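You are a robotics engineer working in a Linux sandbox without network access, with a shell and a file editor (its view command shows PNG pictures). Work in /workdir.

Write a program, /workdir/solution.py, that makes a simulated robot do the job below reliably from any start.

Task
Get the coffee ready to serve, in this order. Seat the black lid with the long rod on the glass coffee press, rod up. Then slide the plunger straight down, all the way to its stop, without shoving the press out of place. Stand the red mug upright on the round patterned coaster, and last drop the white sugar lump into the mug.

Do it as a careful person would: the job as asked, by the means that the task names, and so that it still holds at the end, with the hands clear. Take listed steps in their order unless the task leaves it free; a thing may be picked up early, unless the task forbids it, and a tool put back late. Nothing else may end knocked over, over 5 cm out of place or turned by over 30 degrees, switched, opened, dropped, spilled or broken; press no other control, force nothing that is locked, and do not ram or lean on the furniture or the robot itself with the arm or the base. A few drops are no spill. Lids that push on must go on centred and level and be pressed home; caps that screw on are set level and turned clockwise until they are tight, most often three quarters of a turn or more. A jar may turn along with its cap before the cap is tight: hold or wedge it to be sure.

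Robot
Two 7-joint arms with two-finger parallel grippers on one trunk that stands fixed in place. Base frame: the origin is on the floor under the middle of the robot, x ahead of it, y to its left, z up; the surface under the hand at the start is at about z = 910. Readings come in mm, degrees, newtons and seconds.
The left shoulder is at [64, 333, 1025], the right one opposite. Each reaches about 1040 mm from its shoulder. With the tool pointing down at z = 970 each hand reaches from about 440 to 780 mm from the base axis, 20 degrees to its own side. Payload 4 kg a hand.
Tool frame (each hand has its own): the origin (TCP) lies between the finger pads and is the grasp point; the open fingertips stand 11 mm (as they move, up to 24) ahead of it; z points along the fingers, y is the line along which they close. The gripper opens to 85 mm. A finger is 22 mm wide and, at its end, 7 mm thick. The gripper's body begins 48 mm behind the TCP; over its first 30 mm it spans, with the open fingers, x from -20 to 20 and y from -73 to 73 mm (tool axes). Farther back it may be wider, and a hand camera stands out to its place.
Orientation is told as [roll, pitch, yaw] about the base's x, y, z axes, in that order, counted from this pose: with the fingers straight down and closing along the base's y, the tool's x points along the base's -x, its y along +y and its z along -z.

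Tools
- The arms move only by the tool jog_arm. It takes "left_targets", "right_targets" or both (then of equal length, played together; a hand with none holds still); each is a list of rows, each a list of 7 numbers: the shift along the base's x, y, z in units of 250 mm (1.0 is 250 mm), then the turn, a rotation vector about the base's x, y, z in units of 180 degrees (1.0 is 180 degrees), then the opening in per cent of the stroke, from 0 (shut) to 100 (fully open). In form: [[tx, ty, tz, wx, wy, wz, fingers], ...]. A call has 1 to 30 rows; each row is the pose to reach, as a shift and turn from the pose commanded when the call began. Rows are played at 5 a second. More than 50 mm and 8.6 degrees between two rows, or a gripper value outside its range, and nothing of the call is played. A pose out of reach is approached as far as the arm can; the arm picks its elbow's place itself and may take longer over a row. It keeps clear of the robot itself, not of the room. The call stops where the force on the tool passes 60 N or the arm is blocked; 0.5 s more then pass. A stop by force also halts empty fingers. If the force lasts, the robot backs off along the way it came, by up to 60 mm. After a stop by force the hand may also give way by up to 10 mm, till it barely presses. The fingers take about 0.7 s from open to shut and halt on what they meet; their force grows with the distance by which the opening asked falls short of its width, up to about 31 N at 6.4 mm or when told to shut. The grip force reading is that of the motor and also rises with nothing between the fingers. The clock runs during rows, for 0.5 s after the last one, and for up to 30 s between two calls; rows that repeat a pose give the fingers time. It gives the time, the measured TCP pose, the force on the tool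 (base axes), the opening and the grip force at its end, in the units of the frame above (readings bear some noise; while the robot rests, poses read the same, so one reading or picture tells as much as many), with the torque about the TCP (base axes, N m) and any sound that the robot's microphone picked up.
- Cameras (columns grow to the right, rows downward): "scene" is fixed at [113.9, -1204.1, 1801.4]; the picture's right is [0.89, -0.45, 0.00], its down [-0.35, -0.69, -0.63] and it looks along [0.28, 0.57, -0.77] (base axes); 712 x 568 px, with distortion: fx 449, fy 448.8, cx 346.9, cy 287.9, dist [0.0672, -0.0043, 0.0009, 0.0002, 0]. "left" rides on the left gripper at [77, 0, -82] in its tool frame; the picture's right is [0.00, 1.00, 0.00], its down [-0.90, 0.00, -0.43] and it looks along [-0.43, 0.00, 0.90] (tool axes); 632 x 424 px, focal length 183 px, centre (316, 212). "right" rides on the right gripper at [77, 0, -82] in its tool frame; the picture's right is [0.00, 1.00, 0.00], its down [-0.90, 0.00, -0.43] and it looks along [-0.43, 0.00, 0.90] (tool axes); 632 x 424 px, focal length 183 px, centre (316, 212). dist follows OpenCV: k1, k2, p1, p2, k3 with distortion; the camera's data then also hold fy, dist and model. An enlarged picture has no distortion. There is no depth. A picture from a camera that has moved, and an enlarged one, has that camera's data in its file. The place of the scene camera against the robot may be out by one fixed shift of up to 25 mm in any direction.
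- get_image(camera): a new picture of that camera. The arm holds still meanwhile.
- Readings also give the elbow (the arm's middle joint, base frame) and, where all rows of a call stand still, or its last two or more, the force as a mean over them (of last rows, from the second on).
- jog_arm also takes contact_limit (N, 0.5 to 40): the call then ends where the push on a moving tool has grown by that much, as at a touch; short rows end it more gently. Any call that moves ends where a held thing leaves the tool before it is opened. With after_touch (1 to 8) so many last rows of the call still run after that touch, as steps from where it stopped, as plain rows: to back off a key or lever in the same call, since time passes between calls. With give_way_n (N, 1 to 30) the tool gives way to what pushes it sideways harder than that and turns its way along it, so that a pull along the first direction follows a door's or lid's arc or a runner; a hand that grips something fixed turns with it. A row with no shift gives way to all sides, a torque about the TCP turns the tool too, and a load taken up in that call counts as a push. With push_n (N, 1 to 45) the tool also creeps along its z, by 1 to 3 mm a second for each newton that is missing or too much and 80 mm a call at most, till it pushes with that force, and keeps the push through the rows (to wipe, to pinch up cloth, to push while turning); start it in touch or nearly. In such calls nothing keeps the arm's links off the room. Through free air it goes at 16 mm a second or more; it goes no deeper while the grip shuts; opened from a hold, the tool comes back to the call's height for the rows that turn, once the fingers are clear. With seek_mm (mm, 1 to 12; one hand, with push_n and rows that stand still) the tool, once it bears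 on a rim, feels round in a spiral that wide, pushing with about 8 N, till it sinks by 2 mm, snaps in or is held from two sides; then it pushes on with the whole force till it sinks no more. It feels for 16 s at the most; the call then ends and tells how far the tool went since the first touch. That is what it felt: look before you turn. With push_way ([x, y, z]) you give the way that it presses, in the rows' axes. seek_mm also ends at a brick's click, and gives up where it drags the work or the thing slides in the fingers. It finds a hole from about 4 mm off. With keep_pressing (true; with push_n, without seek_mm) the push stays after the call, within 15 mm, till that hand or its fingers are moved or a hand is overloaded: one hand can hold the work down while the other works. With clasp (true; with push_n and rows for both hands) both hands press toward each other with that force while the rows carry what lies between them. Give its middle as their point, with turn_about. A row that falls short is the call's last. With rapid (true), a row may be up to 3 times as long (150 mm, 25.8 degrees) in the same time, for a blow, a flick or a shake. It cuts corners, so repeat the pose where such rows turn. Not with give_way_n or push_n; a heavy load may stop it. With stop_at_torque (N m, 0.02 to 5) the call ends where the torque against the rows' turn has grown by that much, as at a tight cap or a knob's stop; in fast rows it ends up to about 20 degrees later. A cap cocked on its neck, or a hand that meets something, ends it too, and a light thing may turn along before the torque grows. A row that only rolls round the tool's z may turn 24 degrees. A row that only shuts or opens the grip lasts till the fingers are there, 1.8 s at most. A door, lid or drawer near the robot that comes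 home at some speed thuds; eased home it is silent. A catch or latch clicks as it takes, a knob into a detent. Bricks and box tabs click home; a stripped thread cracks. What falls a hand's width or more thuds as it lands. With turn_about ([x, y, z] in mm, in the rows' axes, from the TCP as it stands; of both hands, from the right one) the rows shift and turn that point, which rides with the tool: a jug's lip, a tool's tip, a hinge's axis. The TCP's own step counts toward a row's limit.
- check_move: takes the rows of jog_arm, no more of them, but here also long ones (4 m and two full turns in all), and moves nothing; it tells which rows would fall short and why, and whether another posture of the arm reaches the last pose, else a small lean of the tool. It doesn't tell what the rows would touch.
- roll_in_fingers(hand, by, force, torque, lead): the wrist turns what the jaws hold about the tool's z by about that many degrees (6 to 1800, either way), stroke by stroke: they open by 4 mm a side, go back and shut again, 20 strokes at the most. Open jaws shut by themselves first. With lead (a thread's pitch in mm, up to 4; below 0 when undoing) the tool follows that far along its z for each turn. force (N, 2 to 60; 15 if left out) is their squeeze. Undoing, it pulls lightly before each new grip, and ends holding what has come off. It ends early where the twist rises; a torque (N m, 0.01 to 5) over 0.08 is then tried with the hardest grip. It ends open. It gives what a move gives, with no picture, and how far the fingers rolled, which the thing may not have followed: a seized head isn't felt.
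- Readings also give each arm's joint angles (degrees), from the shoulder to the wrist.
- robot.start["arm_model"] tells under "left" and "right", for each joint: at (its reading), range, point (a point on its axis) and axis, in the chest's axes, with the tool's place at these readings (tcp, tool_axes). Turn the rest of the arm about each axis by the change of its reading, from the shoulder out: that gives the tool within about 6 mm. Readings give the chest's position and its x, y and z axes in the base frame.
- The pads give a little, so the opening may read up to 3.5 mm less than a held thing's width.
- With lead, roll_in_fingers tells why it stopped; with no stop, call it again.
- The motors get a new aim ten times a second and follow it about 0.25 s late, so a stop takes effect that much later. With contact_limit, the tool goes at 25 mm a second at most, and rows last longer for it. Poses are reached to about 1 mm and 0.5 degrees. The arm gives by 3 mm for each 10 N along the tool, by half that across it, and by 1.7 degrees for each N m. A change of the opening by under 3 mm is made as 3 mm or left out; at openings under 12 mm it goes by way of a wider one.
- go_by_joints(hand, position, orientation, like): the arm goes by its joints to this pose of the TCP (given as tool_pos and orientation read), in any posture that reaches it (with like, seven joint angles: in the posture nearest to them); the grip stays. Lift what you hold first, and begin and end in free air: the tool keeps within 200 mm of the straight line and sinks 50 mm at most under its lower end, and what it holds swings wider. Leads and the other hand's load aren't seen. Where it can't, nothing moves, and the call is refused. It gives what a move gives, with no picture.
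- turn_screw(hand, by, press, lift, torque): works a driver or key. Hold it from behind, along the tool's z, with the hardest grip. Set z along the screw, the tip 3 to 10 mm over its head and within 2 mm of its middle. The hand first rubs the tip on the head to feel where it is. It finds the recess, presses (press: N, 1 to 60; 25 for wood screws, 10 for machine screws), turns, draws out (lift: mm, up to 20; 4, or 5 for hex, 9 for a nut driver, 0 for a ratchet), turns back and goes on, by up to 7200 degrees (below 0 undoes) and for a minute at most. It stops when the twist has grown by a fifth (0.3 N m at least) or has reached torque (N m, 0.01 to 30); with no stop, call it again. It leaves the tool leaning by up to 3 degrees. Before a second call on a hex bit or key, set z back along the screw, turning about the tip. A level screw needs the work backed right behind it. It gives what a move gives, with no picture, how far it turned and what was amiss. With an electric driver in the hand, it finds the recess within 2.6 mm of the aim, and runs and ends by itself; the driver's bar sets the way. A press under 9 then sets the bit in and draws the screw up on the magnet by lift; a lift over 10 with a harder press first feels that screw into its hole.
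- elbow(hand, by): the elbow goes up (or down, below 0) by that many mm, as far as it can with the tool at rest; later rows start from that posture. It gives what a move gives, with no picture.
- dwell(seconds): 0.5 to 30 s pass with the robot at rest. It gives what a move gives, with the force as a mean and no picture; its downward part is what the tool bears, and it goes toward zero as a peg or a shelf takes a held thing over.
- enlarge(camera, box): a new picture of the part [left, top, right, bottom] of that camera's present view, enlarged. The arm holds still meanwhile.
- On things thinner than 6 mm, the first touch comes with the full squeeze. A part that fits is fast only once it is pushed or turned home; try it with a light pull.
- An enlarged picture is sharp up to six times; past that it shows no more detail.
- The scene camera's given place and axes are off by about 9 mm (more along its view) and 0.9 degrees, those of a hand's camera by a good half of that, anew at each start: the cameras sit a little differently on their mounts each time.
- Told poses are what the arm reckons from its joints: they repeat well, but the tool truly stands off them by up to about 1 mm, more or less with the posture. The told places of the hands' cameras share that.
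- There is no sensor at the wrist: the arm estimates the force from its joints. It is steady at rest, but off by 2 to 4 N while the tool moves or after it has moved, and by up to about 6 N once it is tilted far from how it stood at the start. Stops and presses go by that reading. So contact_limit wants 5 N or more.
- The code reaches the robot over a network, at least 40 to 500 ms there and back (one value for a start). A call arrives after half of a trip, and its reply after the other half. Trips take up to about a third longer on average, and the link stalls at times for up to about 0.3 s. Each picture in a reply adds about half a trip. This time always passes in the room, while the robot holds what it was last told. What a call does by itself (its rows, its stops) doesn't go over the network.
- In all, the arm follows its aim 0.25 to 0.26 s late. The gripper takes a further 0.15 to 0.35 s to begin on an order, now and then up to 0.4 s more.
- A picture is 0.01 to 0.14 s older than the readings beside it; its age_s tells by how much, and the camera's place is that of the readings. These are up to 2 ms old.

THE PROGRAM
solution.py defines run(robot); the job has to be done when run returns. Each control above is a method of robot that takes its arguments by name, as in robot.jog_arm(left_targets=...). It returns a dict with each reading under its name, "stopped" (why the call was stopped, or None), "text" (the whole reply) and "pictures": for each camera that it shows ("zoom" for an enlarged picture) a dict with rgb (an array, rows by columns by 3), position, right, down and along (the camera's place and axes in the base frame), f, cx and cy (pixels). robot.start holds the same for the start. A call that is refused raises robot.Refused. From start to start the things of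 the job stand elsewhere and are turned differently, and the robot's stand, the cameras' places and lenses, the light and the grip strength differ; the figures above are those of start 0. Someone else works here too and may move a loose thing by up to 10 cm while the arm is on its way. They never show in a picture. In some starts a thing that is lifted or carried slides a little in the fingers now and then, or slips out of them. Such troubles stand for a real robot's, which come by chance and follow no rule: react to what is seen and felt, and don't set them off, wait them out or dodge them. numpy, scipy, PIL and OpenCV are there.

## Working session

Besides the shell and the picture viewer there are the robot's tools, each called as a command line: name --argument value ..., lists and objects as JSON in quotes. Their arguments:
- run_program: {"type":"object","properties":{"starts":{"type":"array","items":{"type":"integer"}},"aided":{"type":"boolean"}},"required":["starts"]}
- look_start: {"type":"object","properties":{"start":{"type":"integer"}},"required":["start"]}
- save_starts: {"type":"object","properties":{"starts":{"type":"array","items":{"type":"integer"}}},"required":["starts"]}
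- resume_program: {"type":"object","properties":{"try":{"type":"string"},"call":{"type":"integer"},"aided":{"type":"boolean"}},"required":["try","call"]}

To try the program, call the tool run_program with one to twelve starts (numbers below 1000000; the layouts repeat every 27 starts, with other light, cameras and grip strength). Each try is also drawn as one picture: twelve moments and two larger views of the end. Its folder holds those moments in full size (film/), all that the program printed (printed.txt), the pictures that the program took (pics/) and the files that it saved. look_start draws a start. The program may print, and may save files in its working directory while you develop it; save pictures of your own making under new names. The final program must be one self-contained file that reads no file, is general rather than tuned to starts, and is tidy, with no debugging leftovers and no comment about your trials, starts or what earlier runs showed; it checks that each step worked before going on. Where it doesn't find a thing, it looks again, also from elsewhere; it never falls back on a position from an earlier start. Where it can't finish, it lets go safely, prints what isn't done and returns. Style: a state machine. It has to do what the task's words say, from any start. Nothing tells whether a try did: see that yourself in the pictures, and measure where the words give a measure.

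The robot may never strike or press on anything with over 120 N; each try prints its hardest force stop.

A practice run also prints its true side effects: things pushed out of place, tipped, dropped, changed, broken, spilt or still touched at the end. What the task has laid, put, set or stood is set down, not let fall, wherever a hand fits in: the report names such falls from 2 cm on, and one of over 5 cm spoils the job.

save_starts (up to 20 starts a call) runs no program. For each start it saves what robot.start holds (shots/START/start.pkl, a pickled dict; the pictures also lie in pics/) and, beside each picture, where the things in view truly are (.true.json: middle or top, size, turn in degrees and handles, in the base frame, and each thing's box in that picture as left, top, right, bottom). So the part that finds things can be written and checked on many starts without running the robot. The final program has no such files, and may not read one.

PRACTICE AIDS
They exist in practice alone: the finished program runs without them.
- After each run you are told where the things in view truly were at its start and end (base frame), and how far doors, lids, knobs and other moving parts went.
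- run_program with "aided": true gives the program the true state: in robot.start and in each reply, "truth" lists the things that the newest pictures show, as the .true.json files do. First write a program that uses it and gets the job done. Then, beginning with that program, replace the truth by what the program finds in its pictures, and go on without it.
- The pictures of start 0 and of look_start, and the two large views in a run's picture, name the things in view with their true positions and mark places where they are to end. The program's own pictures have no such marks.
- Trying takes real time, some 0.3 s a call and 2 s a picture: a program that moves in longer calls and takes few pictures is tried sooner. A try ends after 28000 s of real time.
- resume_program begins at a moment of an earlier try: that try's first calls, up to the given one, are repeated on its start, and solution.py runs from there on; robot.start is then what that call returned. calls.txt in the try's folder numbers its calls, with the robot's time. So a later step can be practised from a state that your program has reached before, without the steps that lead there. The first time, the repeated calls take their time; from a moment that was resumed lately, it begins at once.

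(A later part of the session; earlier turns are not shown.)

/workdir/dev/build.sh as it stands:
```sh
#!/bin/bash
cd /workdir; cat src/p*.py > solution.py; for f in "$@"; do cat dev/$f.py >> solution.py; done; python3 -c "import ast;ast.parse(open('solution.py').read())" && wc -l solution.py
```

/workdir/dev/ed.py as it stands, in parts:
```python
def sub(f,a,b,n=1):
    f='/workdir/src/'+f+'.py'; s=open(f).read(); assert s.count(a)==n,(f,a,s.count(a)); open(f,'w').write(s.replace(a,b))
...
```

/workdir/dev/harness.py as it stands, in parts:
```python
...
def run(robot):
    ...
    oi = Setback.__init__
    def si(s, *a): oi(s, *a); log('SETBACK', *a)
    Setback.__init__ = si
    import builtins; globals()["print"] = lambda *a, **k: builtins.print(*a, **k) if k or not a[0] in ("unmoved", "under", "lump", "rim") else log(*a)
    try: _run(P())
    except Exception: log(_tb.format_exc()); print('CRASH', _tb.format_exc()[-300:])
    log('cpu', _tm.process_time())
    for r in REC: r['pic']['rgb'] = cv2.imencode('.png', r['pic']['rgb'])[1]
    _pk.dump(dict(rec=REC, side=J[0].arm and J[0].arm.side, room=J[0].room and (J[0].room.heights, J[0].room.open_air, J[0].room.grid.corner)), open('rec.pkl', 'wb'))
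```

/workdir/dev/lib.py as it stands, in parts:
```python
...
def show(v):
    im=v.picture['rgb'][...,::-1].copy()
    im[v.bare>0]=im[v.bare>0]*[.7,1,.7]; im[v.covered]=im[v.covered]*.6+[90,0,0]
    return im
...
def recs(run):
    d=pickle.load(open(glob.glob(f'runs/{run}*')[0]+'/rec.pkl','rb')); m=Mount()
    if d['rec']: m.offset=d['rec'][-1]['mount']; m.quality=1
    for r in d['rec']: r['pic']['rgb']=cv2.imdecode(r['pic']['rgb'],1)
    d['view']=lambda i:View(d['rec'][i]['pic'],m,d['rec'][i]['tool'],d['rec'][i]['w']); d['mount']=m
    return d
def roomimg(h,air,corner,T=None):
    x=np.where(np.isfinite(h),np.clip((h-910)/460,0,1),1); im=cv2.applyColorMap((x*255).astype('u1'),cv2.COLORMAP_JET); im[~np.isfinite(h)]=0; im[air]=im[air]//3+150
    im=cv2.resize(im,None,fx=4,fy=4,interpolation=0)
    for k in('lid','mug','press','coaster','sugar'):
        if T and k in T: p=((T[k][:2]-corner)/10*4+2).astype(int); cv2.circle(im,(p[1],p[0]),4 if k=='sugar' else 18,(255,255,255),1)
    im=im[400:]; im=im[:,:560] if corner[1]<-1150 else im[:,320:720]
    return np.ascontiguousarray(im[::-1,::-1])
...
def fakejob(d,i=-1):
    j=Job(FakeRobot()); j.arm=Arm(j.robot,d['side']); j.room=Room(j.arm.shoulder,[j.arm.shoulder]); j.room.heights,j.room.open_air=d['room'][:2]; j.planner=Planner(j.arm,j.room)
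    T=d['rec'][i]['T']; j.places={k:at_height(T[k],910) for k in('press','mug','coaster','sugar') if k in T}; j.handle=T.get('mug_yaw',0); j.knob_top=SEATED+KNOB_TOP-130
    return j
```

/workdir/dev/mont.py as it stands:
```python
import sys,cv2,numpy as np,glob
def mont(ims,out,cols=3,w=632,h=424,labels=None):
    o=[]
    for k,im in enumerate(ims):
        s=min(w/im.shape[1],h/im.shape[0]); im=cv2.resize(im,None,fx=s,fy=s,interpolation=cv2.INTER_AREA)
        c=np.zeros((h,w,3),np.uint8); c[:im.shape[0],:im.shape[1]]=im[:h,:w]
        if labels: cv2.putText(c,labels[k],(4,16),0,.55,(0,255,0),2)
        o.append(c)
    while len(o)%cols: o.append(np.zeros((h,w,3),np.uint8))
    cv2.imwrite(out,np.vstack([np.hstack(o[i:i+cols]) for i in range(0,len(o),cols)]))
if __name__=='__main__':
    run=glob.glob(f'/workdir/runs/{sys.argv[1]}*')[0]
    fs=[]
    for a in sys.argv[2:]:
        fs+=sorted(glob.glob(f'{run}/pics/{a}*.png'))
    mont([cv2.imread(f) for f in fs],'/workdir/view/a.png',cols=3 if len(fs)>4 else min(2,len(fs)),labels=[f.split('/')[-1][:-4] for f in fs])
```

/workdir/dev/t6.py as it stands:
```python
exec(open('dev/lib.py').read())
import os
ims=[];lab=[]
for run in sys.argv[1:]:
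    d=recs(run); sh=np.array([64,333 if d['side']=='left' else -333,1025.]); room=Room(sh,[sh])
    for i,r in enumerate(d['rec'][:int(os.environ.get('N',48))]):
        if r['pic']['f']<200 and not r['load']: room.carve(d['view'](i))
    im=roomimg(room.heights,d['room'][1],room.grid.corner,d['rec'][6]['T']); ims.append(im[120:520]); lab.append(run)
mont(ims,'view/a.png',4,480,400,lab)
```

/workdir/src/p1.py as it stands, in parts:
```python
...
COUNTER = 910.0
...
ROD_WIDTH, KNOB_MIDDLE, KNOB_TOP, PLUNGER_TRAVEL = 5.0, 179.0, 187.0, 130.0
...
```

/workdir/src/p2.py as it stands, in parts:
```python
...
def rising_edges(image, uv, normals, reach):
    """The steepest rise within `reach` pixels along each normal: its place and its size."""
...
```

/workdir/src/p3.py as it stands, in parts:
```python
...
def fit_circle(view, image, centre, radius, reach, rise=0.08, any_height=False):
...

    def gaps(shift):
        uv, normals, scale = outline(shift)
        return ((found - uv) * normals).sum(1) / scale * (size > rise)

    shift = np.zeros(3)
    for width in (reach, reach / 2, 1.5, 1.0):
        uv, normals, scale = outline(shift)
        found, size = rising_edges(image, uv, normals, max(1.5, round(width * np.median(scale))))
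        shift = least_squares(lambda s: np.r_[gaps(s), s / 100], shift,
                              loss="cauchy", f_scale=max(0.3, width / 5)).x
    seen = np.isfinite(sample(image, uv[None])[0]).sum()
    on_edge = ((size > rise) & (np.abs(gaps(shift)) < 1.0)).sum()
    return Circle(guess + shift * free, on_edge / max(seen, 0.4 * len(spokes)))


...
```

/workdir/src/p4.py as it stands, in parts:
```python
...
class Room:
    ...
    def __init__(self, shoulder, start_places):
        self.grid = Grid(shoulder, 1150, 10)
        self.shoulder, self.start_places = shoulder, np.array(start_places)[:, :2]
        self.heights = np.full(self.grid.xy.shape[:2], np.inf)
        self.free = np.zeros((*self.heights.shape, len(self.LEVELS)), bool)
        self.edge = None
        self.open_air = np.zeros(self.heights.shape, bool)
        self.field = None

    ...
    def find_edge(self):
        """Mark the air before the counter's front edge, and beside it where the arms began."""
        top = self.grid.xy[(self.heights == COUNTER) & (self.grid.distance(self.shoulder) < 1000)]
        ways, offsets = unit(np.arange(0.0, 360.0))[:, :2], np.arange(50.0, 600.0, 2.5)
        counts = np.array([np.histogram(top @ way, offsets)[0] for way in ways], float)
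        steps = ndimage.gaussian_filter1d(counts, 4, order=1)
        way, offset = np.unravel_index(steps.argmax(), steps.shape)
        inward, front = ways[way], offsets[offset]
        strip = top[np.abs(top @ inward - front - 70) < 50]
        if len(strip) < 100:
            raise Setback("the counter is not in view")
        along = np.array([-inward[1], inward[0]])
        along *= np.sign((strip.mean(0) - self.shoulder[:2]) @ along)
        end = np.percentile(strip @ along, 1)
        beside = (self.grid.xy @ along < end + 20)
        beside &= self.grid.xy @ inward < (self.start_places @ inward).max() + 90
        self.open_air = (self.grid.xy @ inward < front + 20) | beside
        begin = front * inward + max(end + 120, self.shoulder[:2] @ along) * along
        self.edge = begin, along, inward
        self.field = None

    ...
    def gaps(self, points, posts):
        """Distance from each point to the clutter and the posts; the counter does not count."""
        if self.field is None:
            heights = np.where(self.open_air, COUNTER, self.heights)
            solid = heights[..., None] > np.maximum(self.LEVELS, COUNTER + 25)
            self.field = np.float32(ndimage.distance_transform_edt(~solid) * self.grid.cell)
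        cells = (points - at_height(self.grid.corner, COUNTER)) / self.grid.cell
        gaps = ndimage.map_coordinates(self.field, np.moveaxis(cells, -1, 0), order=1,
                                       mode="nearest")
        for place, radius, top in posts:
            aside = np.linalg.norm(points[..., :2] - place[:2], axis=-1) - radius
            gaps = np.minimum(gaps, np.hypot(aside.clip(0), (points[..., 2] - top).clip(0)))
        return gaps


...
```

View /workdir/view/b.png

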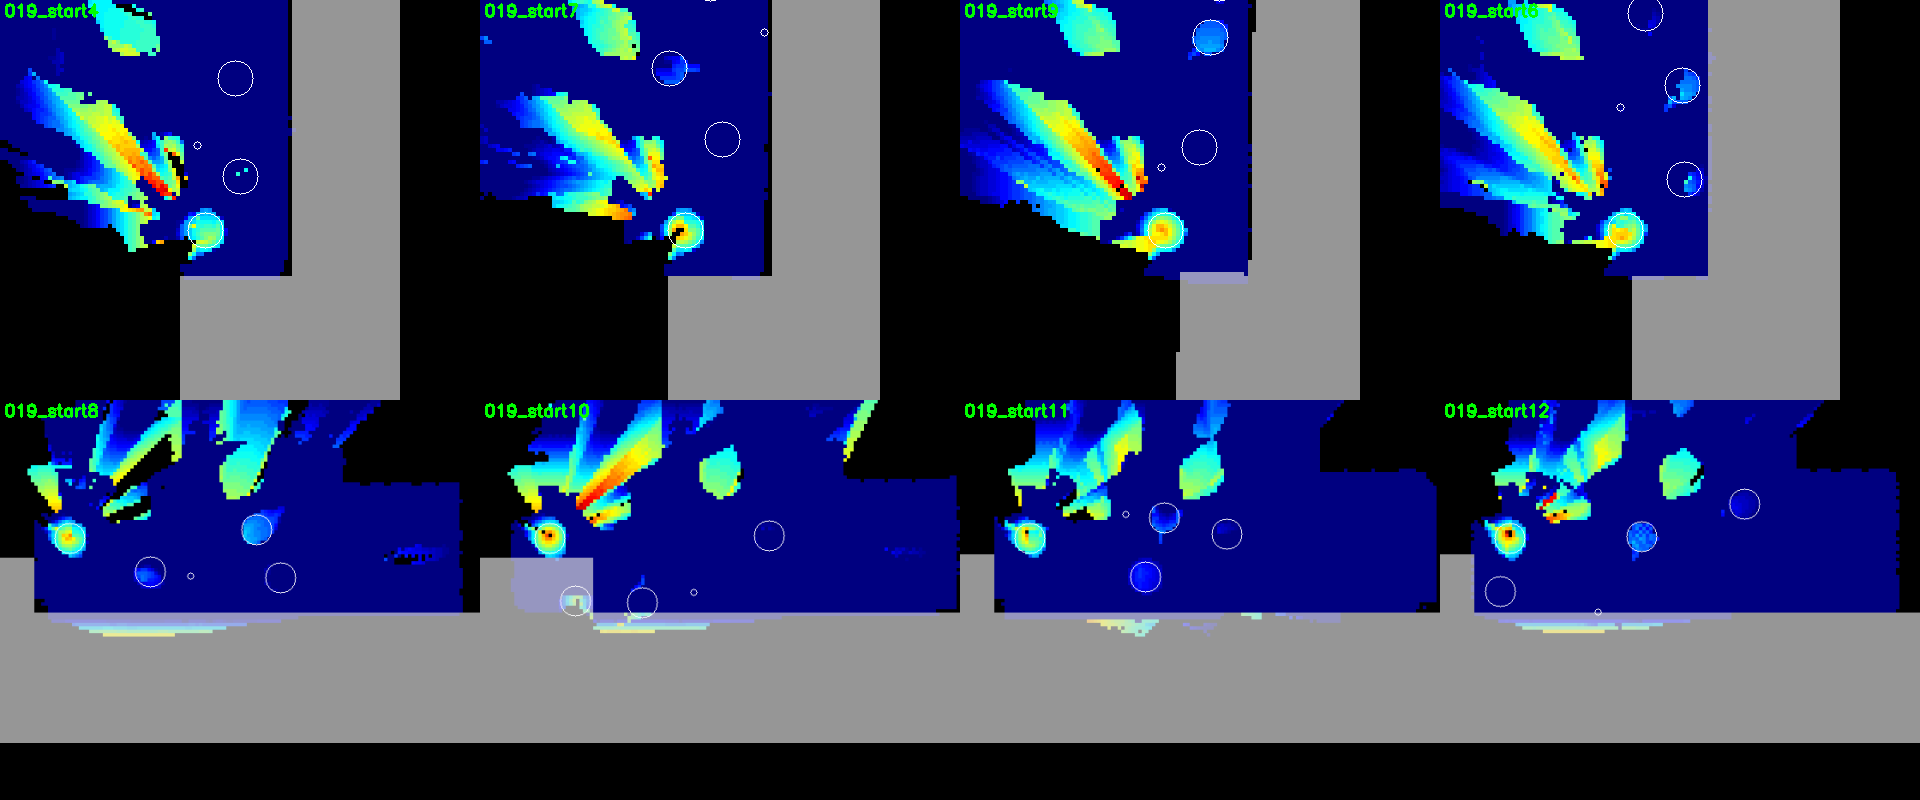

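View /workdir/view/a.png

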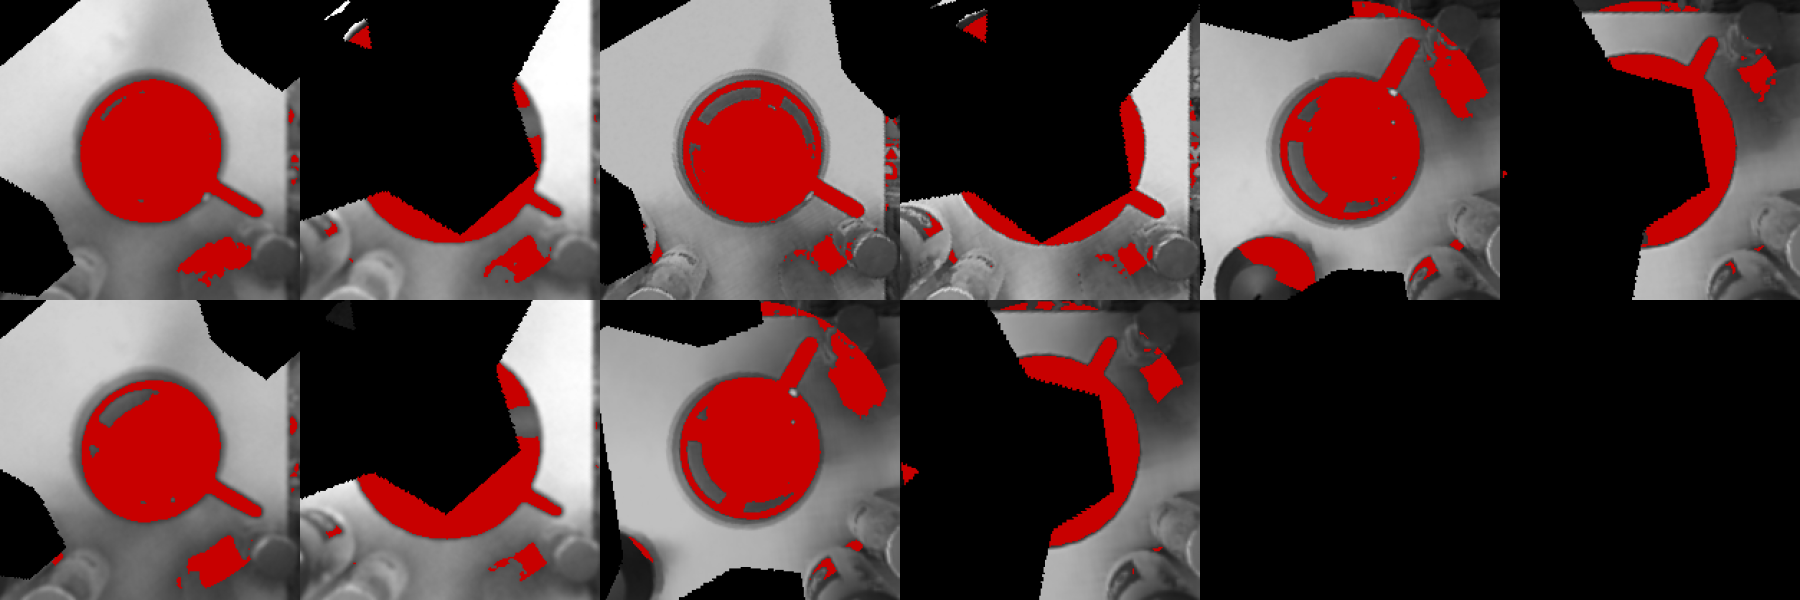

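```bash
cd /workdir && sed -i "s/d\['rec'\]\[6\]\['T'\]/d['rec'][-1]['T']/; s/d\['rec'\]\[-1\]\['T'\]/d['rec'][min(6,len(d['rec'])-1)]['T']/" dev/t6.py && N=6 python dev/t6.py 021_start18 021_start19 021_start20 021_start17 && cp view/a.png view/b.png && cat > dev/t7.py <<'E'
exec(open('dev/lib.py').read())
d=recs(sys.argv[1])
idx=[int(a) for a in sys.argv[2:]]
mont([show(d['view'](i)) for i in idx],'view/a.png',3,632,424,[str(i) for i in idx])
E
python dev/t7.py 021_start18 0 1 2 3 4 5
```

```text
(no output)
```

View /workdir/view/b.png

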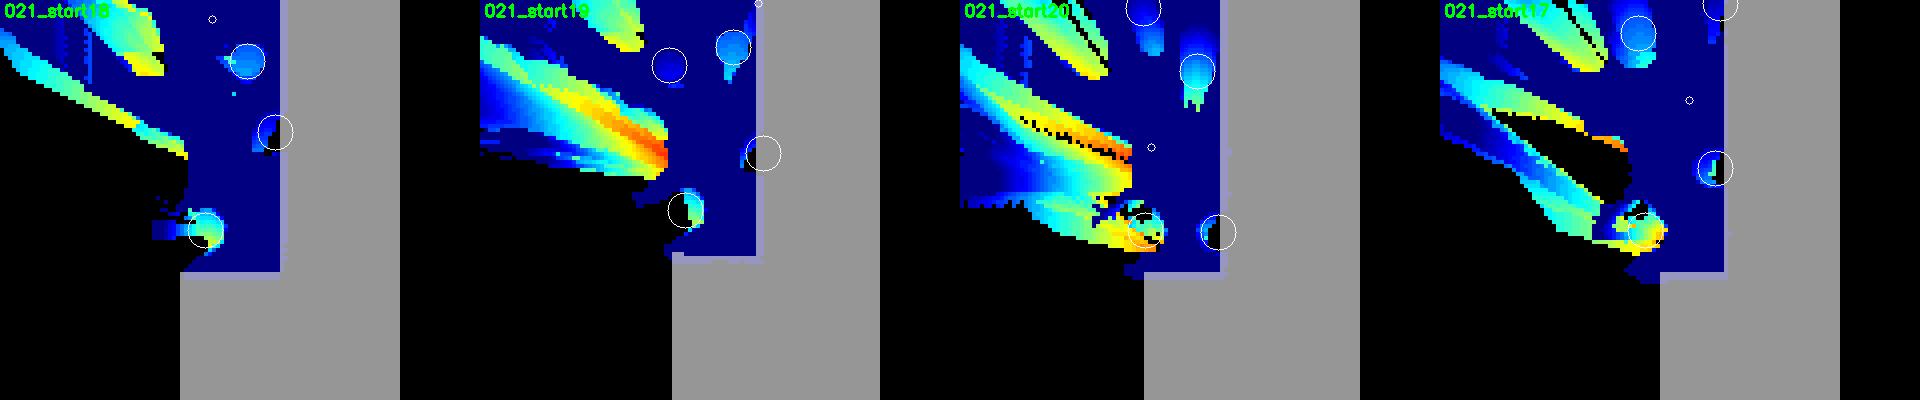

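View /workdir/view/a.png

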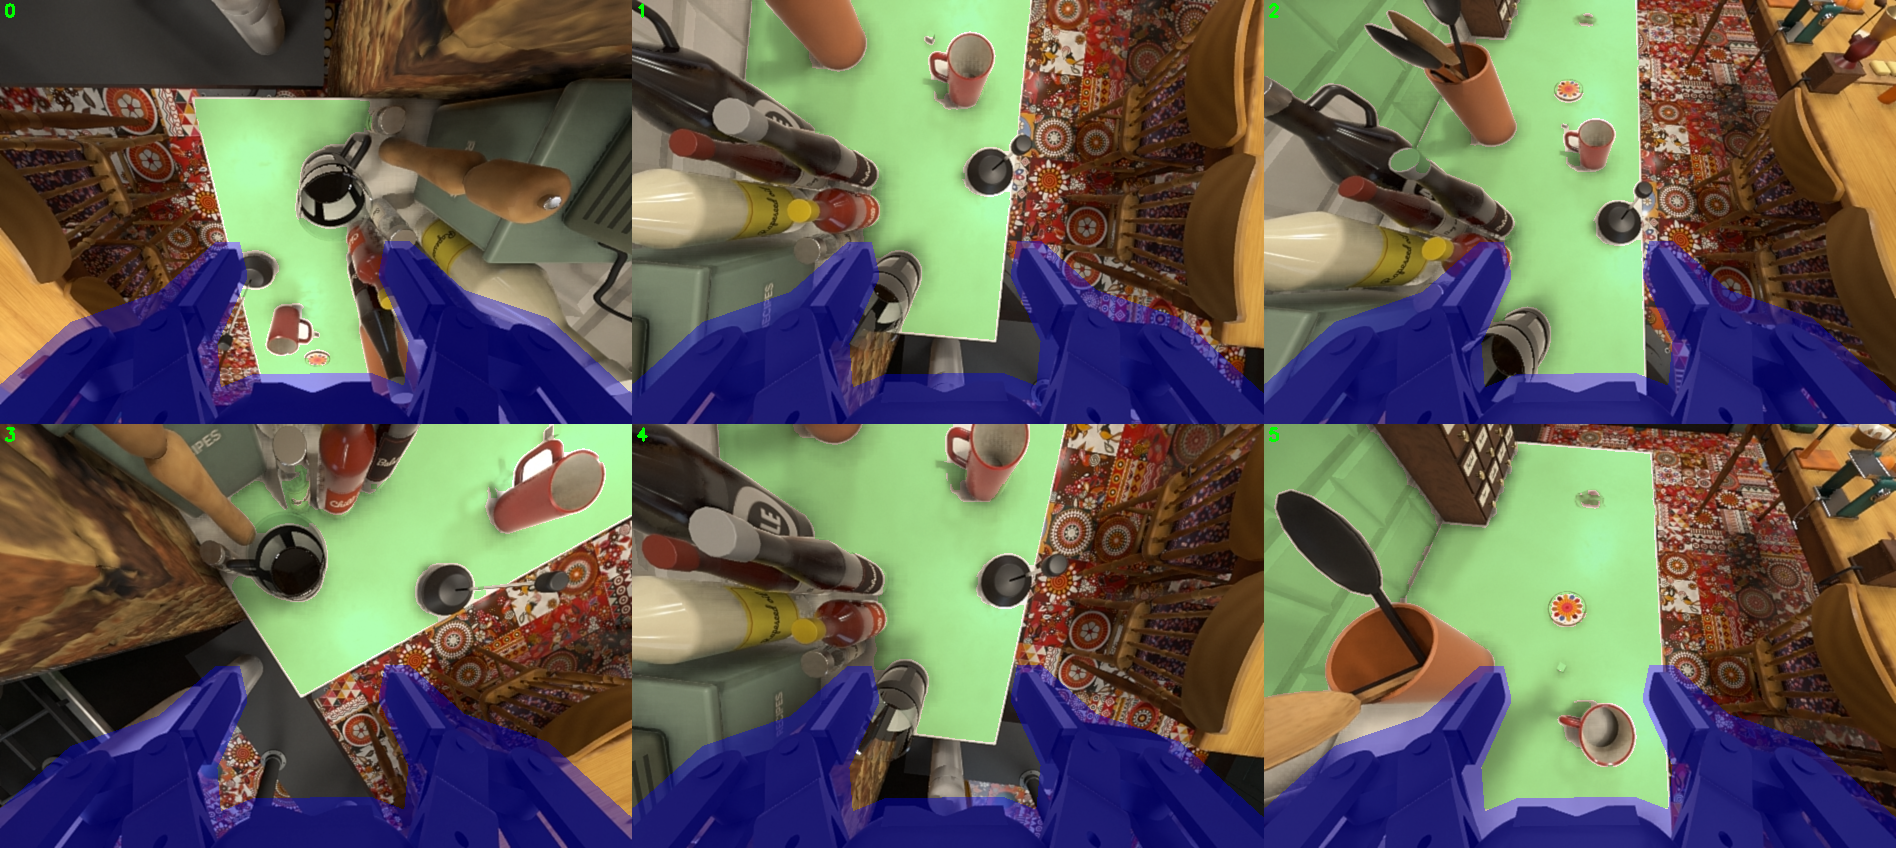

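```bash
cd /workdir && cat dev/ed.py && python - <<'E'
exec(open('dev/ed.py').read())
sub('p4',"        self.open_air = np.zeros(self.heights.shape, bool)\n","        self.ceiling = np.inf     # limits the heights where the camera cannot tell them\n")
sub('p4','''        """Mark the air before the counter's front edge, and beside it where the arms began."""''','''        """Mark the air before the counter's front edge, and beside it where the arms began.

        Past things at the edge the camera sees only floor; they count as high as the lid.
        """''')
sub('p4',"        self.open_air = (self.grid.xy @ inward < front + 20) | beside\n","""        depth = self.grid.xy @ inward - front
        self.ceiling = COUNTER + np.select([beside | (depth < 20), depth < 130], [0, KNOB_TOP], np.inf)
""")
sub('p4',"heights = np.where(self.open_air, COUNTER, self.heights)","heights = np.minimum(self.heights, self.ceiling)")
sub('p3',"        found, size = rising_edges(image, uv, normals, max(1.5, round(width * np.median(scale))))\n","""        pixels = np.clip(round(width * np.median(scale)), 1.5, 60)
        found, size = rising_edges(image, uv, normals, pixels)
""")
E
sed -i 's/J\[0\].room.open_air/J[0].room.ceiling/' dev/harness.py
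sed -i 's/j.room.heights,j.room.open_air=/j.room.heights,j.room.ceiling=/; s/im\[air\]=im\[air\]\/\/3+150/air=air if air.dtype==bool else air==910; im[air]=im[air]\/\/3+150/' dev/lib.py
dev/build.sh harness; python -c "import solution"
```

```text
def sub(f,a,b,n=1):
    f='/workdir/src/'+f+'.py'; s=open(f).read(); assert s.count(a)==n,(f,a,s.count(a)); open(f,'w').write(s.replace(a,b))
def between(f,a,b,new):
    f='/workdir/src/'+f+'.py'; s=open(f).read(); i=s.index(a); j=s.index(b,i) if b else len(s); open(f,'w').write(s[:i]+new+s[j:])
1521 solution.py
```

run_program --starts '[18,19,20,24,13,14]' --aided true

```text
start 18: the program ran to its end; ended at 263 s after 140 calls; force stops 0; side effects: none; picture: runs/022_start18/film.png
truly, at the start (base frame, mm): cafetiere lid middle [587.0, 288.0, 930.0], turned -12.0 degrees; cafetiere middle [321.0, 477.0, 992.0], turned 150.0 degrees; cafetiere plunger middle [587.0, 288.0, 1002.0], slid to 0.5 (shut 0.0, open 130.0); mug middle [768.0, 378.0, 955.0], turned 82.0 degrees; coaster middle [1011.0, 453.0, 913.0], turned 74.0 degrees; sugar lump middle [869.0, 447.0, 916.0], turned -111.0 degrees; pepper mill head middle [292.0, 588.0, 1144.0], turned to 0.0 degrees (shut 0.0, open 360.0); radio tuning knob middle [313.0, 686.0, 1206.0], turned to 0.0 degrees (shut 0.0, open 180.0); pepper mill middle [292.0, 588.0, 1012.0], turned 0.0 degrees; radio volume knob middle [251.0, 686.0, 1206.0], turned to 0.0 degrees (shut 0.0, open 140.0); spice jar middle [412.0, 580.0, 975.0], turned 0.0 degrees; spice jar middle [243.0, 550.0, 952.0], turned 0.0 degrees; radio middle [282.0, 730.0, 1235.0], turned 0.0 degrees; oil bottle middle [477.0, 550.0, 1005.0], turned 0.0 degrees; recipe tin lid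 middle [307.0, 735.0, 1098.0], turned 0.0 degrees; vinegar bottle middle [552.0, 550.0, 1042.0], turned 0.0 degrees
truly, at the end (base frame, mm): cafetiere lid middle [341.0, 465.0, 1083.0], turned 94.0 degrees; cafetiere middle [321.0, 477.0, 992.0], turned 150.0 degrees; cafetiere plunger middle [341.0, 465.0, 1026.0], slid to 130.0 (shut 0.0, open 130.0); mug middle [1026.0, 464.0, 961.0], turned 27.0 degrees; coaster middle [1011.0, 453.0, 913.0], turned 74.0 degrees; sugar lump middle [1031.0, 443.0, 930.0], turned -155.0 degrees; cooking spoon middle [817.0, 627.0, 1053.0], turned -178.0 degrees; cooking spoon middle [814.0, 652.0, 1049.0], turned 177.0 degrees; cooking spoon middle [869.0, 666.0, 1051.0], turned 0.0 degrees; utensil crock middle [842.0, 650.0, 995.0], turned 0.0 degrees; vinegar bottle middle [552.0, 550.0, 1042.0], turned 0.0 degrees; sauce bottle middle [537.0, 650.0, 1020.0], turned 0.0 degrees; ale flagon middle [619.0, 729.0, 1049.0], turned -12.0 degrees; oil bottle middle [477.0, 550.0, 1005.0], turned 0.0 degrees; pan drawer middle [762.0, 444.0, 777.0], slid to 0.0 (shut 0.0, open 400.0)
truly, parts that move: cafetiere plunger slides from 0 (shut) to 130 (open) mm: 0.5 at the start, 0.4 to 130 on the way, 130 at the end; pepper mill head turns from 0 (shut) to 360 (open) degrees: 0 at the start, 0 to 0 on the way, 0 at the end; radio tuning knob turns from 0 (shut) to 180 (open) degrees: 0 at the start, 0 to 0 on the way, 0 at the end; radio volume knob turns from 0 (shut) to 140 (open) degrees: 0 at the start, 0 to 0 on the way, 0 at the end; pan drawer slides from 0 (shut) to 400 (open) mm: 0 at the start, 0 to 0 on the way, 0 at the end; narrow drawer slides from 0 (shut) to 400 (open) mm: 0 at the start, 0 to 0 on the way, 0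 at the end; baking drawer slides from 0 (shut) to 400 (open) mm: 0 at the start, 0 to 0 on the way, 0 at the end; nutmeg drawer slides from 0 (shut) to 98 (open) mm: 0 at the start, 0 to 0 on the way, 0 at the end
The coffee is ready.

start 19: the program ran to its end; ended at 249 s after 145 calls; force stops 0; side effects: none; picture: runs/022_start19/film.png
truly, at the start (base frame, mm): cafetiere lid middle [536.0, 270.0, 930.0], turned -177.0 degrees; cafetiere middle [371.0, 477.0, 992.0], turned 150.0 degrees; cafetiere plunger middle [536.0, 270.0, 1002.0], slid to 0.5 (shut 0.0, open 130.0); mug middle [781.0, 345.0, 955.0], turned 177.0 degrees; coaster middle [754.0, 505.0, 913.0], turned -24.0 degrees; sugar lump middle [911.0, 282.0, 916.0], turned -81.0 degrees; pepper mill head middle [342.0, 588.0, 1144.0], turned to 0.0 degrees (shut 0.0, open 360.0); pepper mill middle [342.0, 588.0, 1012.0], turned 0.0 degrees; radio tuning knob middle [363.0, 686.0, 1206.0], turned to 0.0 degrees (shut 0.0, open 180.0); radio volume knob middle [301.0, 686.0, 1206.0], turned to 0.0 degrees (shut 0.0, open 140.0); spice jar middle [293.0, 550.0, 952.0], turned 0.0 degrees; spice jar middle [462.0, 580.0, 975.0], turned 0.0 degrees; oil bottle middle [527.0, 550.0, 1005.0], turned 0.0 degrees; radio middle [332.0, 730.0, 1235.0], turned 0.0 degrees; recipe tin lid middle [357.0, 735.0, 1098.0], turned 0.0 degrees; vinegar bottle middle [602.0, 550.0, 1042.0], turned 0.0 degrees
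truly, at the end (base frame, mm): cafetiere lid middle [392.0, 466.0, 1083.0], turned -72.0 degrees; cafetiere middle [371.0, 477.0, 992.0], turned 150.0 degrees; cafetiere plunger middle [392.0, 466.0, 1026.0], slid to 130.0 (shut 0.0, open 130.0); mug middle [738.0, 499.0, 961.0], turned -158.0 degrees; coaster middle [754.0, 505.0, 913.0], turned -24.0 degrees; sugar lump middle [761.0, 522.0, 930.0], turned 21.0 degrees; vinegar bottle middle [602.0, 550.0, 1042.0], turned 0.0 degrees; oil bottle middle [527.0, 550.0, 1005.0], turned 0.0 degrees; pepper mill head middle [342.0, 588.0, 1144.0], turned to 0.0 degrees (shut 0.0, open 360.0); spice jar middle [462.0, 580.0, 975.0], turned 0.0 degrees; sauce bottle middle [587.0, 650.0, 1020.0], turned 0.0 degrees; pepper mill middle [342.0, 588.0, 1012.0], turned 0.0 degrees; radio tuning knob middle [363.0, 686.0, 1206.0], turned to 0.0 degrees (shut 0.0, open 180.0); cooking spoon middle [867.0, 627.0, 1053.0], turned -178.0 degrees; oil bottle middle [512.0, 720.0, 1055.0], turned 0.0 degrees; cooking spoon middle [864.0, 652.0, 1049.0], turned 177.0 degrees
truly, parts that move: cafetiere plunger slides from 0 (shut) to 130 (open) mm: 0.5 at the start, 0.5 to 130 on the way, 130 at the end; pepper mill head turns from 0 (shut) to 360 (open) degrees: 0 at the start, 0 to 0 on the way, 0 at the end; radio tuning knob turns from 0 (shut) to 180 (open) degrees: 0 at the start, 0 to 0 on the way, 0 at the end; radio volume knob turns from 0 (shut) to 140 (open) degrees: 0 at the start, 0 to 0 on the way, 0 at the end; pan drawer slides from 0 (shut) to 400 (open) mm: 0 at the start, 0 to 0 on the way, 0 at the end; narrow drawer slides from 0 (shut) to 400 (open) mm: 0 at the start, 0 to 0 on the way, 0 at the end
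The coffee is ready.

start 20: the program ran to its end; ended at 282 s after 154 calls; force stops 0; side effects: none; picture: runs/022_start20/film.png
truly, at the start (base frame, mm): cafetiere lid middle [337.0, 331.0, 930.0], turned -170.0 degrees; cafetiere middle [321.0, 527.0, 992.0], turned 150.0 degrees; cafetiere plunger middle [337.0, 331.0, 1002.0], slid to 0.5 (shut 0.0, open 130.0); mug middle [721.0, 383.0, 955.0], turned -173.0 degrees; coaster middle [897.0, 520.0, 913.0], turned -31.0 degrees; sugar lump middle [551.0, 500.0, 916.0], turned -134.0 degrees; pepper mill head middle [292.0, 638.0, 1144.0], turned to 0.0 degrees (shut 0.0, open 360.0); pepper mill middle [292.0, 638.0, 1012.0], turned 0.0 degrees; radio tuning knob middle [313.0, 736.0, 1206.0], turned to 0.0 degrees (shut 0.0, open 180.0); oil bottle middle [477.0, 600.0, 1005.0], turned 0.0 degrees; spice jar middle [412.0, 630.0, 975.0], turned 0.0 degrees; radio volume knob middle [251.0, 736.0, 1206.0], turned to 0.0 degrees (shut 0.0, open 140.0); spice jar middle [243.0, 600.0, 952.0], turned 0.0 degrees; vinegar bottle middle [552.0, 600.0, 1042.0], turned 0.0 degrees; radio middle [282.0, 780.0, 1235.0], turned 0.0 degrees; recipe tin lid middle [307.0, 785.0, 1098.0], turned 0.0 degrees
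truly, at the end (base frame, mm): cafetiere lid middle [342.0, 516.0, 1083.0], turned -53.0 degrees; cafetiere middle [321.0, 527.0, 992.0], turned 150.0 degrees; cafetiere plunger middle [342.0, 516.0, 1026.0], slid to 130.0 (shut 0.0, open 130.0); mug middle [878.0, 517.0, 961.0], turned -167.0 degrees; coaster middle [897.0, 520.0, 913.0], turned -31.0 degrees; sugar lump middle [923.0, 522.0, 930.0], turned 85.0 degrees; cooking spoon middle [817.0, 677.0, 1053.0], turned -178.0 degrees; vinegar bottle middle [552.0, 600.0, 1042.0], turned 0.0 degrees; cooking spoon middle [814.0, 702.0, 1049.0], turned 177.0 degrees; oil bottle middle [477.0, 600.0, 1005.0], turned 0.0 degrees; sauce bottle middle [537.0, 700.0, 1020.0], turned 0.0 degrees; cooking spoon middle [869.0, 716.0, 1051.0], turned 0.0 degrees; utensil crock middle [842.0, 700.0, 995.0], turned 0.0 degrees; ale flagon middle [619.0, 779.0, 1049.0], turned -12.0 degrees; spice jar middle [412.0, 630.0, 975.0], turned 0.0 degrees; oil bottle middle [462.0, 770.0, 1055.0], turned 0.0 degrees
truly, parts that move: cafetiere plunger slides from 0 (shut) to 130 (open) mm: 0.5 at the start, 0.4 to 130 on the way, 130 at the end; pepper mill head turns from 0 (shut) to 360 (open) degrees: 0 at the start, 0 to 0 on the way, 0 at the end; radio tuning knob turns from 0 (shut) to 180 (open) degrees: 0 at the start, 0 to 0 on the way, 0 at the end; radio volume knob turns from 0 (shut) to 140 (open) degrees: 0 at the start, 0 to 0 on the way, 0 at the end; pan drawer slides from 0 (shut) to 400 (open) mm: 0 at the start, 0 to 0 on the way, 0 at the end; narrow drawer slides from 0 (shut) to 400 (open) mm: 0 at the start, 0 to 0 on the way, 0 at the end
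Could not pick up the mug: the fingers shut to 11 mm, not on the mug
The coffee is ready.

start 24: the program ran to its end; ended at 300 s after 151 calls; force stops 0; side effects: none; picture: runs/022_start24/film.png
truly, at the start (base frame, mm): cafetiere lid middle [758.0, 283.0, 930.0], turned 163.0 degrees; cafetiere middle [321.0, 477.0, 992.0], turned 150.0 degrees; cafetiere plunger middle [758.0, 283.0, 1002.0], slid to 0.5 (shut 0.0, open 130.0); mug middle [522.0, 350.0, 955.0], turned -126.0 degrees; coaster middle [1027.0, 357.0, 913.0], turned 129.0 degrees; sugar lump middle [830.0, 422.0, 916.0], turned 66.0 degrees; pepper mill head middle [292.0, 588.0, 1144.0], turned to 0.0 degrees (shut 0.0, open 360.0); radio tuning knob middle [313.0, 686.0, 1206.0], turned to 0.0 degrees (shut 0.0, open 180.0); pepper mill middle [292.0, 588.0, 1012.0], turned 0.0 degrees; radio volume knob middle [251.0, 686.0, 1206.0], turned to 0.0 degrees (shut 0.0, open 140.0); spice jar middle [243.0, 550.0, 952.0], turned 0.0 degrees; oil bottle middle [477.0, 550.0, 1005.0], turned 0.0 degrees; spice jar middle [412.0, 580.0, 975.0], turned 0.0 degrees; vinegar bottle middle [552.0, 550.0, 1042.0], turned 0.0 degrees; radio middle [282.0, 730.0, 1235.0], turned 0.0 degrees; recipe tin lid middle [307.0, 735.0, 1098.0], turned 0.0 degrees
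truly, at the end (base frame, mm): cafetiere lid middle [342.0, 465.0, 1083.0], turned -101.0 degrees; cafetiere middle [321.0, 477.0, 992.0], turned 150.0 degrees; cafetiere plunger middle [342.0, 465.0, 1026.0], slid to 130.0 (shut 0.0, open 130.0); mug middle [1010.0, 365.0, 961.0], turned 159.0 degrees; coaster middle [1027.0, 357.0, 913.0], turned 129.0 degrees; sugar lump middle [1045.0, 354.0, 930.0], turned -21.0 degrees; cooking spoon middle [817.0, 627.0, 1053.0], turned -178.0 degrees; cooking spoon middle [814.0, 652.0, 1049.0], turned 177.0 degrees; cooking spoon middle [869.0, 666.0, 1051.0], turned 0.0 degrees; utensil crock middle [842.0, 650.0, 995.0], turned 0.0 degrees; vinegar bottle middle [552.0, 550.0, 1042.0], turned 0.0 degrees; pan drawer middle [762.0, 444.0, 777.0], slid to 0.0 (shut 0.0, open 400.0)
truly, parts that move: cafetiere plunger slides from 0 (shut) to 130 (open) mm: 0.5 at the start, 0.4 to 130 on the way, 130 at the end; pepper mill head turns from 0 (shut) to 360 (open) degrees: 0 at the start, 0 to 0 on the way, 0 at the end; radio tuning knob turns from 0 (shut) to 180 (open) degrees: 0 at the start, 0 to 0 on the way, 0 at the end; radio volume knob turns from 0 (shut) to 140 (open) degrees: 0 at the start, 0 to 0 on the way, 0 at the end; pan drawer slides from 0 (shut) to 400 (open) mm: 0 at the start, 0 to 0 on the way, 0 at the end; narrow drawer slides from 0 (shut) to 400 (open) mm: 0 at the start, 0 to 0 on the way, 0 at the end; baking drawer slides from 0 (shut) to 400 (open) mm: 0 at the start, 0 to 0 on the way, 0 at the end
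The coffee is ready.

start 13: the program ran to its end; ended at 300 s after 161 calls; force stops 0; side effects: none; picture: runs/022_start13/film.png
truly, at the start (base frame, mm): cafetiere lid middle [331.0, -710.0, 930.0], turned 89.0 degrees; cafetiere middle [527.0, -271.0, 992.0], turned 60.0 degrees; cafetiere plunger middle [331.0, -710.0, 1002.0], slid to 0.5 (shut 0.0, open 130.0); mug middle [314.0, -857.0, 955.0], turned 82.0 degrees; coaster middle [542.0, -901.0, 913.0], turned 161.0 degrees; sugar lump middle [361.0, -500.0, 916.0], turned 76.0 degrees; pepper mill head middle [638.0, -242.0, 1144.0], turned to 0.0 degrees (shut 0.0, open 360.0); spice jar middle [600.0, -193.0, 952.0], turned -90.0 degrees; oil bottle middle [600.0, -427.0, 1005.0], turned -90.0 degrees; pepper mill middle [638.0, -242.0, 1012.0], turned -90.0 degrees; vinegar bottle middle [600.0, -502.0, 1042.0], turned -90.0 degrees; spice jar middle [630.0, -362.0, 975.0], turned -90.0 degrees; radio volume knob middle [736.0, -201.0, 1206.0], turned to 0.0 degrees (shut 0.0, open 140.0); radio tuning knob middle [736.0, -263.0, 1206.0], turned to 0.0 degrees (shut 0.0, open 180.0); radio middle [780.0, -232.0, 1235.0], turned -90.0 degrees
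truly, at the end (base frame, mm): cafetiere lid middle [516.0, -292.0, 1083.0], turned 172.0 degrees; cafetiere middle [527.0, -271.0, 992.0], turned 60.0 degrees; cafetiere plunger middle [516.0, -292.0, 1026.0], slid to 130.0 (shut 0.0, open 130.0); mug middle [540.0, -883.0, 961.0], turned 97.0 degrees; coaster middle [542.0, -901.0, 913.0], turned 161.0 degrees; sugar lump middle [553.0, -920.0, 928.0], turned 5.0 degrees; cooking spoon middle [676.0, -767.0, 1053.0], turned 92.0 degrees; cooking spoon middle [701.0, -765.0, 1049.0], turned 87.0 degrees; vinegar bottle middle [600.0, -502.0, 1042.0], turned -90.0 degrees; cooking spoon middle [715.0, -819.0, 1051.0], turned -90.0 degrees; utensil crock middle [700.0, -792.0, 995.0], turned -90.0 degrees; oil bottle middle [600.0, -427.0, 1005.0], turned -90.0 degrees; pan drawer middle [494.0, -712.0, 777.0], slid to 0.0 (shut 0.0, open 400.0); sauce bottle middle [700.0, -487.0, 1020.0], turned -90.0 degrees; ale flagon middle [778.0, -569.0, 1049.0], turned -102.0 degrees
truly, parts that move: cafetiere plunger slides from 0 (shut) to 130 (open) mm: 0.5 at the start, 0.5 to 130 on the way, 130 at the end; pepper mill head turns from 0 (shut) to 360 (open) degrees: 0 at the start, 0 to 0 on the way, 0 at the end; radio volume knob turns from 0 (shut) to 140 (open) degrees: 0 at the start, 0 to 0 on the way, 0 at the end; radio tuning knob turns from 0 (shut) to 180 (open) degrees: 0 at the start, 0 to 0 on the way, 0 at the end; pan drawer slides from 0 (shut) to 400 (open) mm: 0 at the start, 0 to 0 on the way, 0 at the end; narrow drawer slides from 0 (shut) to 400 (open) mm: 0 at the start, 0 to 0 on the way, 0 at the end
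Could not pick up the lid: there is no safe way to carry the lid
The coffee is ready.

start 14: the program ran to its end; ended at 239 s after 133 calls; force stops 0; side effects: none; picture: runs/022_start14/film.png
truly, at the start (base frame, mm): cafetiere lid middle [574.0, 419.0, 930.0], turned 2.0 degrees; cafetiere middle [321.0, 477.0, 992.0], turned 150.0 degrees; cafetiere plunger middle [574.0, 419.0, 1002.0], slid to 0.5 (shut 0.0, open 130.0); mug middle [784.0, 512.0, 955.0], turned -91.0 degrees; coaster middle [842.0, 279.0, 913.0], turned 2.0 degrees; sugar lump middle [704.0, 471.0, 916.0], turned -96.0 degrees; pepper mill head middle [292.0, 588.0, 1144.0], turned to 0.0 degrees (shut 0.0, open 360.0); radio tuning knob middle [313.0, 686.0, 1206.0], turned to 0.0 degrees (shut 0.0, open 180.0); pepper mill middle [292.0, 588.0, 1012.0], turned 0.0 degrees; radio volume knob middle [251.0, 686.0, 1206.0], turned to 0.0 degrees (shut 0.0, open 140.0); spice jar middle [412.0, 580.0, 975.0], turned 0.0 degrees; spice jar middle [243.0, 550.0, 952.0], turned 0.0 degrees; oil bottle middle [477.0, 550.0, 1005.0], turned 0.0 degrees; radio middle [282.0, 730.0, 1235.0], turned 0.0 degrees; vinegar bottle middle [552.0, 550.0, 1042.0], turned 0.0 degrees; recipe tin lid middle [307.0, 735.0, 1098.0], turned 0.0 degrees
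truly, at the end (base frame, mm): cafetiere lid middle [342.0, 466.0, 1083.0], turned 70.0 degrees; cafetiere middle [321.0, 477.0, 992.0], turned 150.0 degrees; cafetiere plunger middle [342.0, 466.0, 1026.0], slid to 130.0 (shut 0.0, open 130.0); mug middle [825.0, 273.0, 961.0], turned -158.0 degrees; coaster middle [842.0, 279.0, 913.0], turned 3.0 degrees; sugar lump middle [832.0, 278.0, 930.0], turned -100.0 degrees; vinegar bottle middle [552.0, 550.0, 1042.0], turned 0.0 degrees; oil bottle middle [477.0, 550.0, 1005.0], turned 0.0 degrees; cooking spoon middle [817.0, 626.0, 1053.0], turned -178.0 degrees; cooking spoon middle [814.0, 651.0, 1049.0], turned 177.0 degrees; sauce bottle middle [537.0, 650.0, 1020.0], turned 0.0 degrees; spice jar middle [412.0, 580.0, 975.0], turned 0.0 degrees
truly, parts that move: cafetiere plunger slides from 0 (shut) to 130 (open) mm: 0.5 at the start, 0.4 to 130 on the way, 130 at the end; pepper mill head turns from 0 (shut) to 360 (open) degrees: 0 at the start, 0 to 0 on the way, 0 at the end; radio tuning knob turns from 0 (shut) to 180 (open) degrees: 0 at the start, 0 to 0 on the way, 0 at the end; radio volume knob turns from 0 (shut) to 140 (open) degrees: 0 at the start, 0 to 0 on the way, 0 at the end; pan drawer slides from 0 (shut) to 400 (open) mm: 0 at the start, 0 to 0 on the way, 0 at the end; narrow drawer slides from 0 (shut) to 400 (open) mm: 0 at the start, 0 to 0 on the way, 0 at the end
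The coffee is ready.
```

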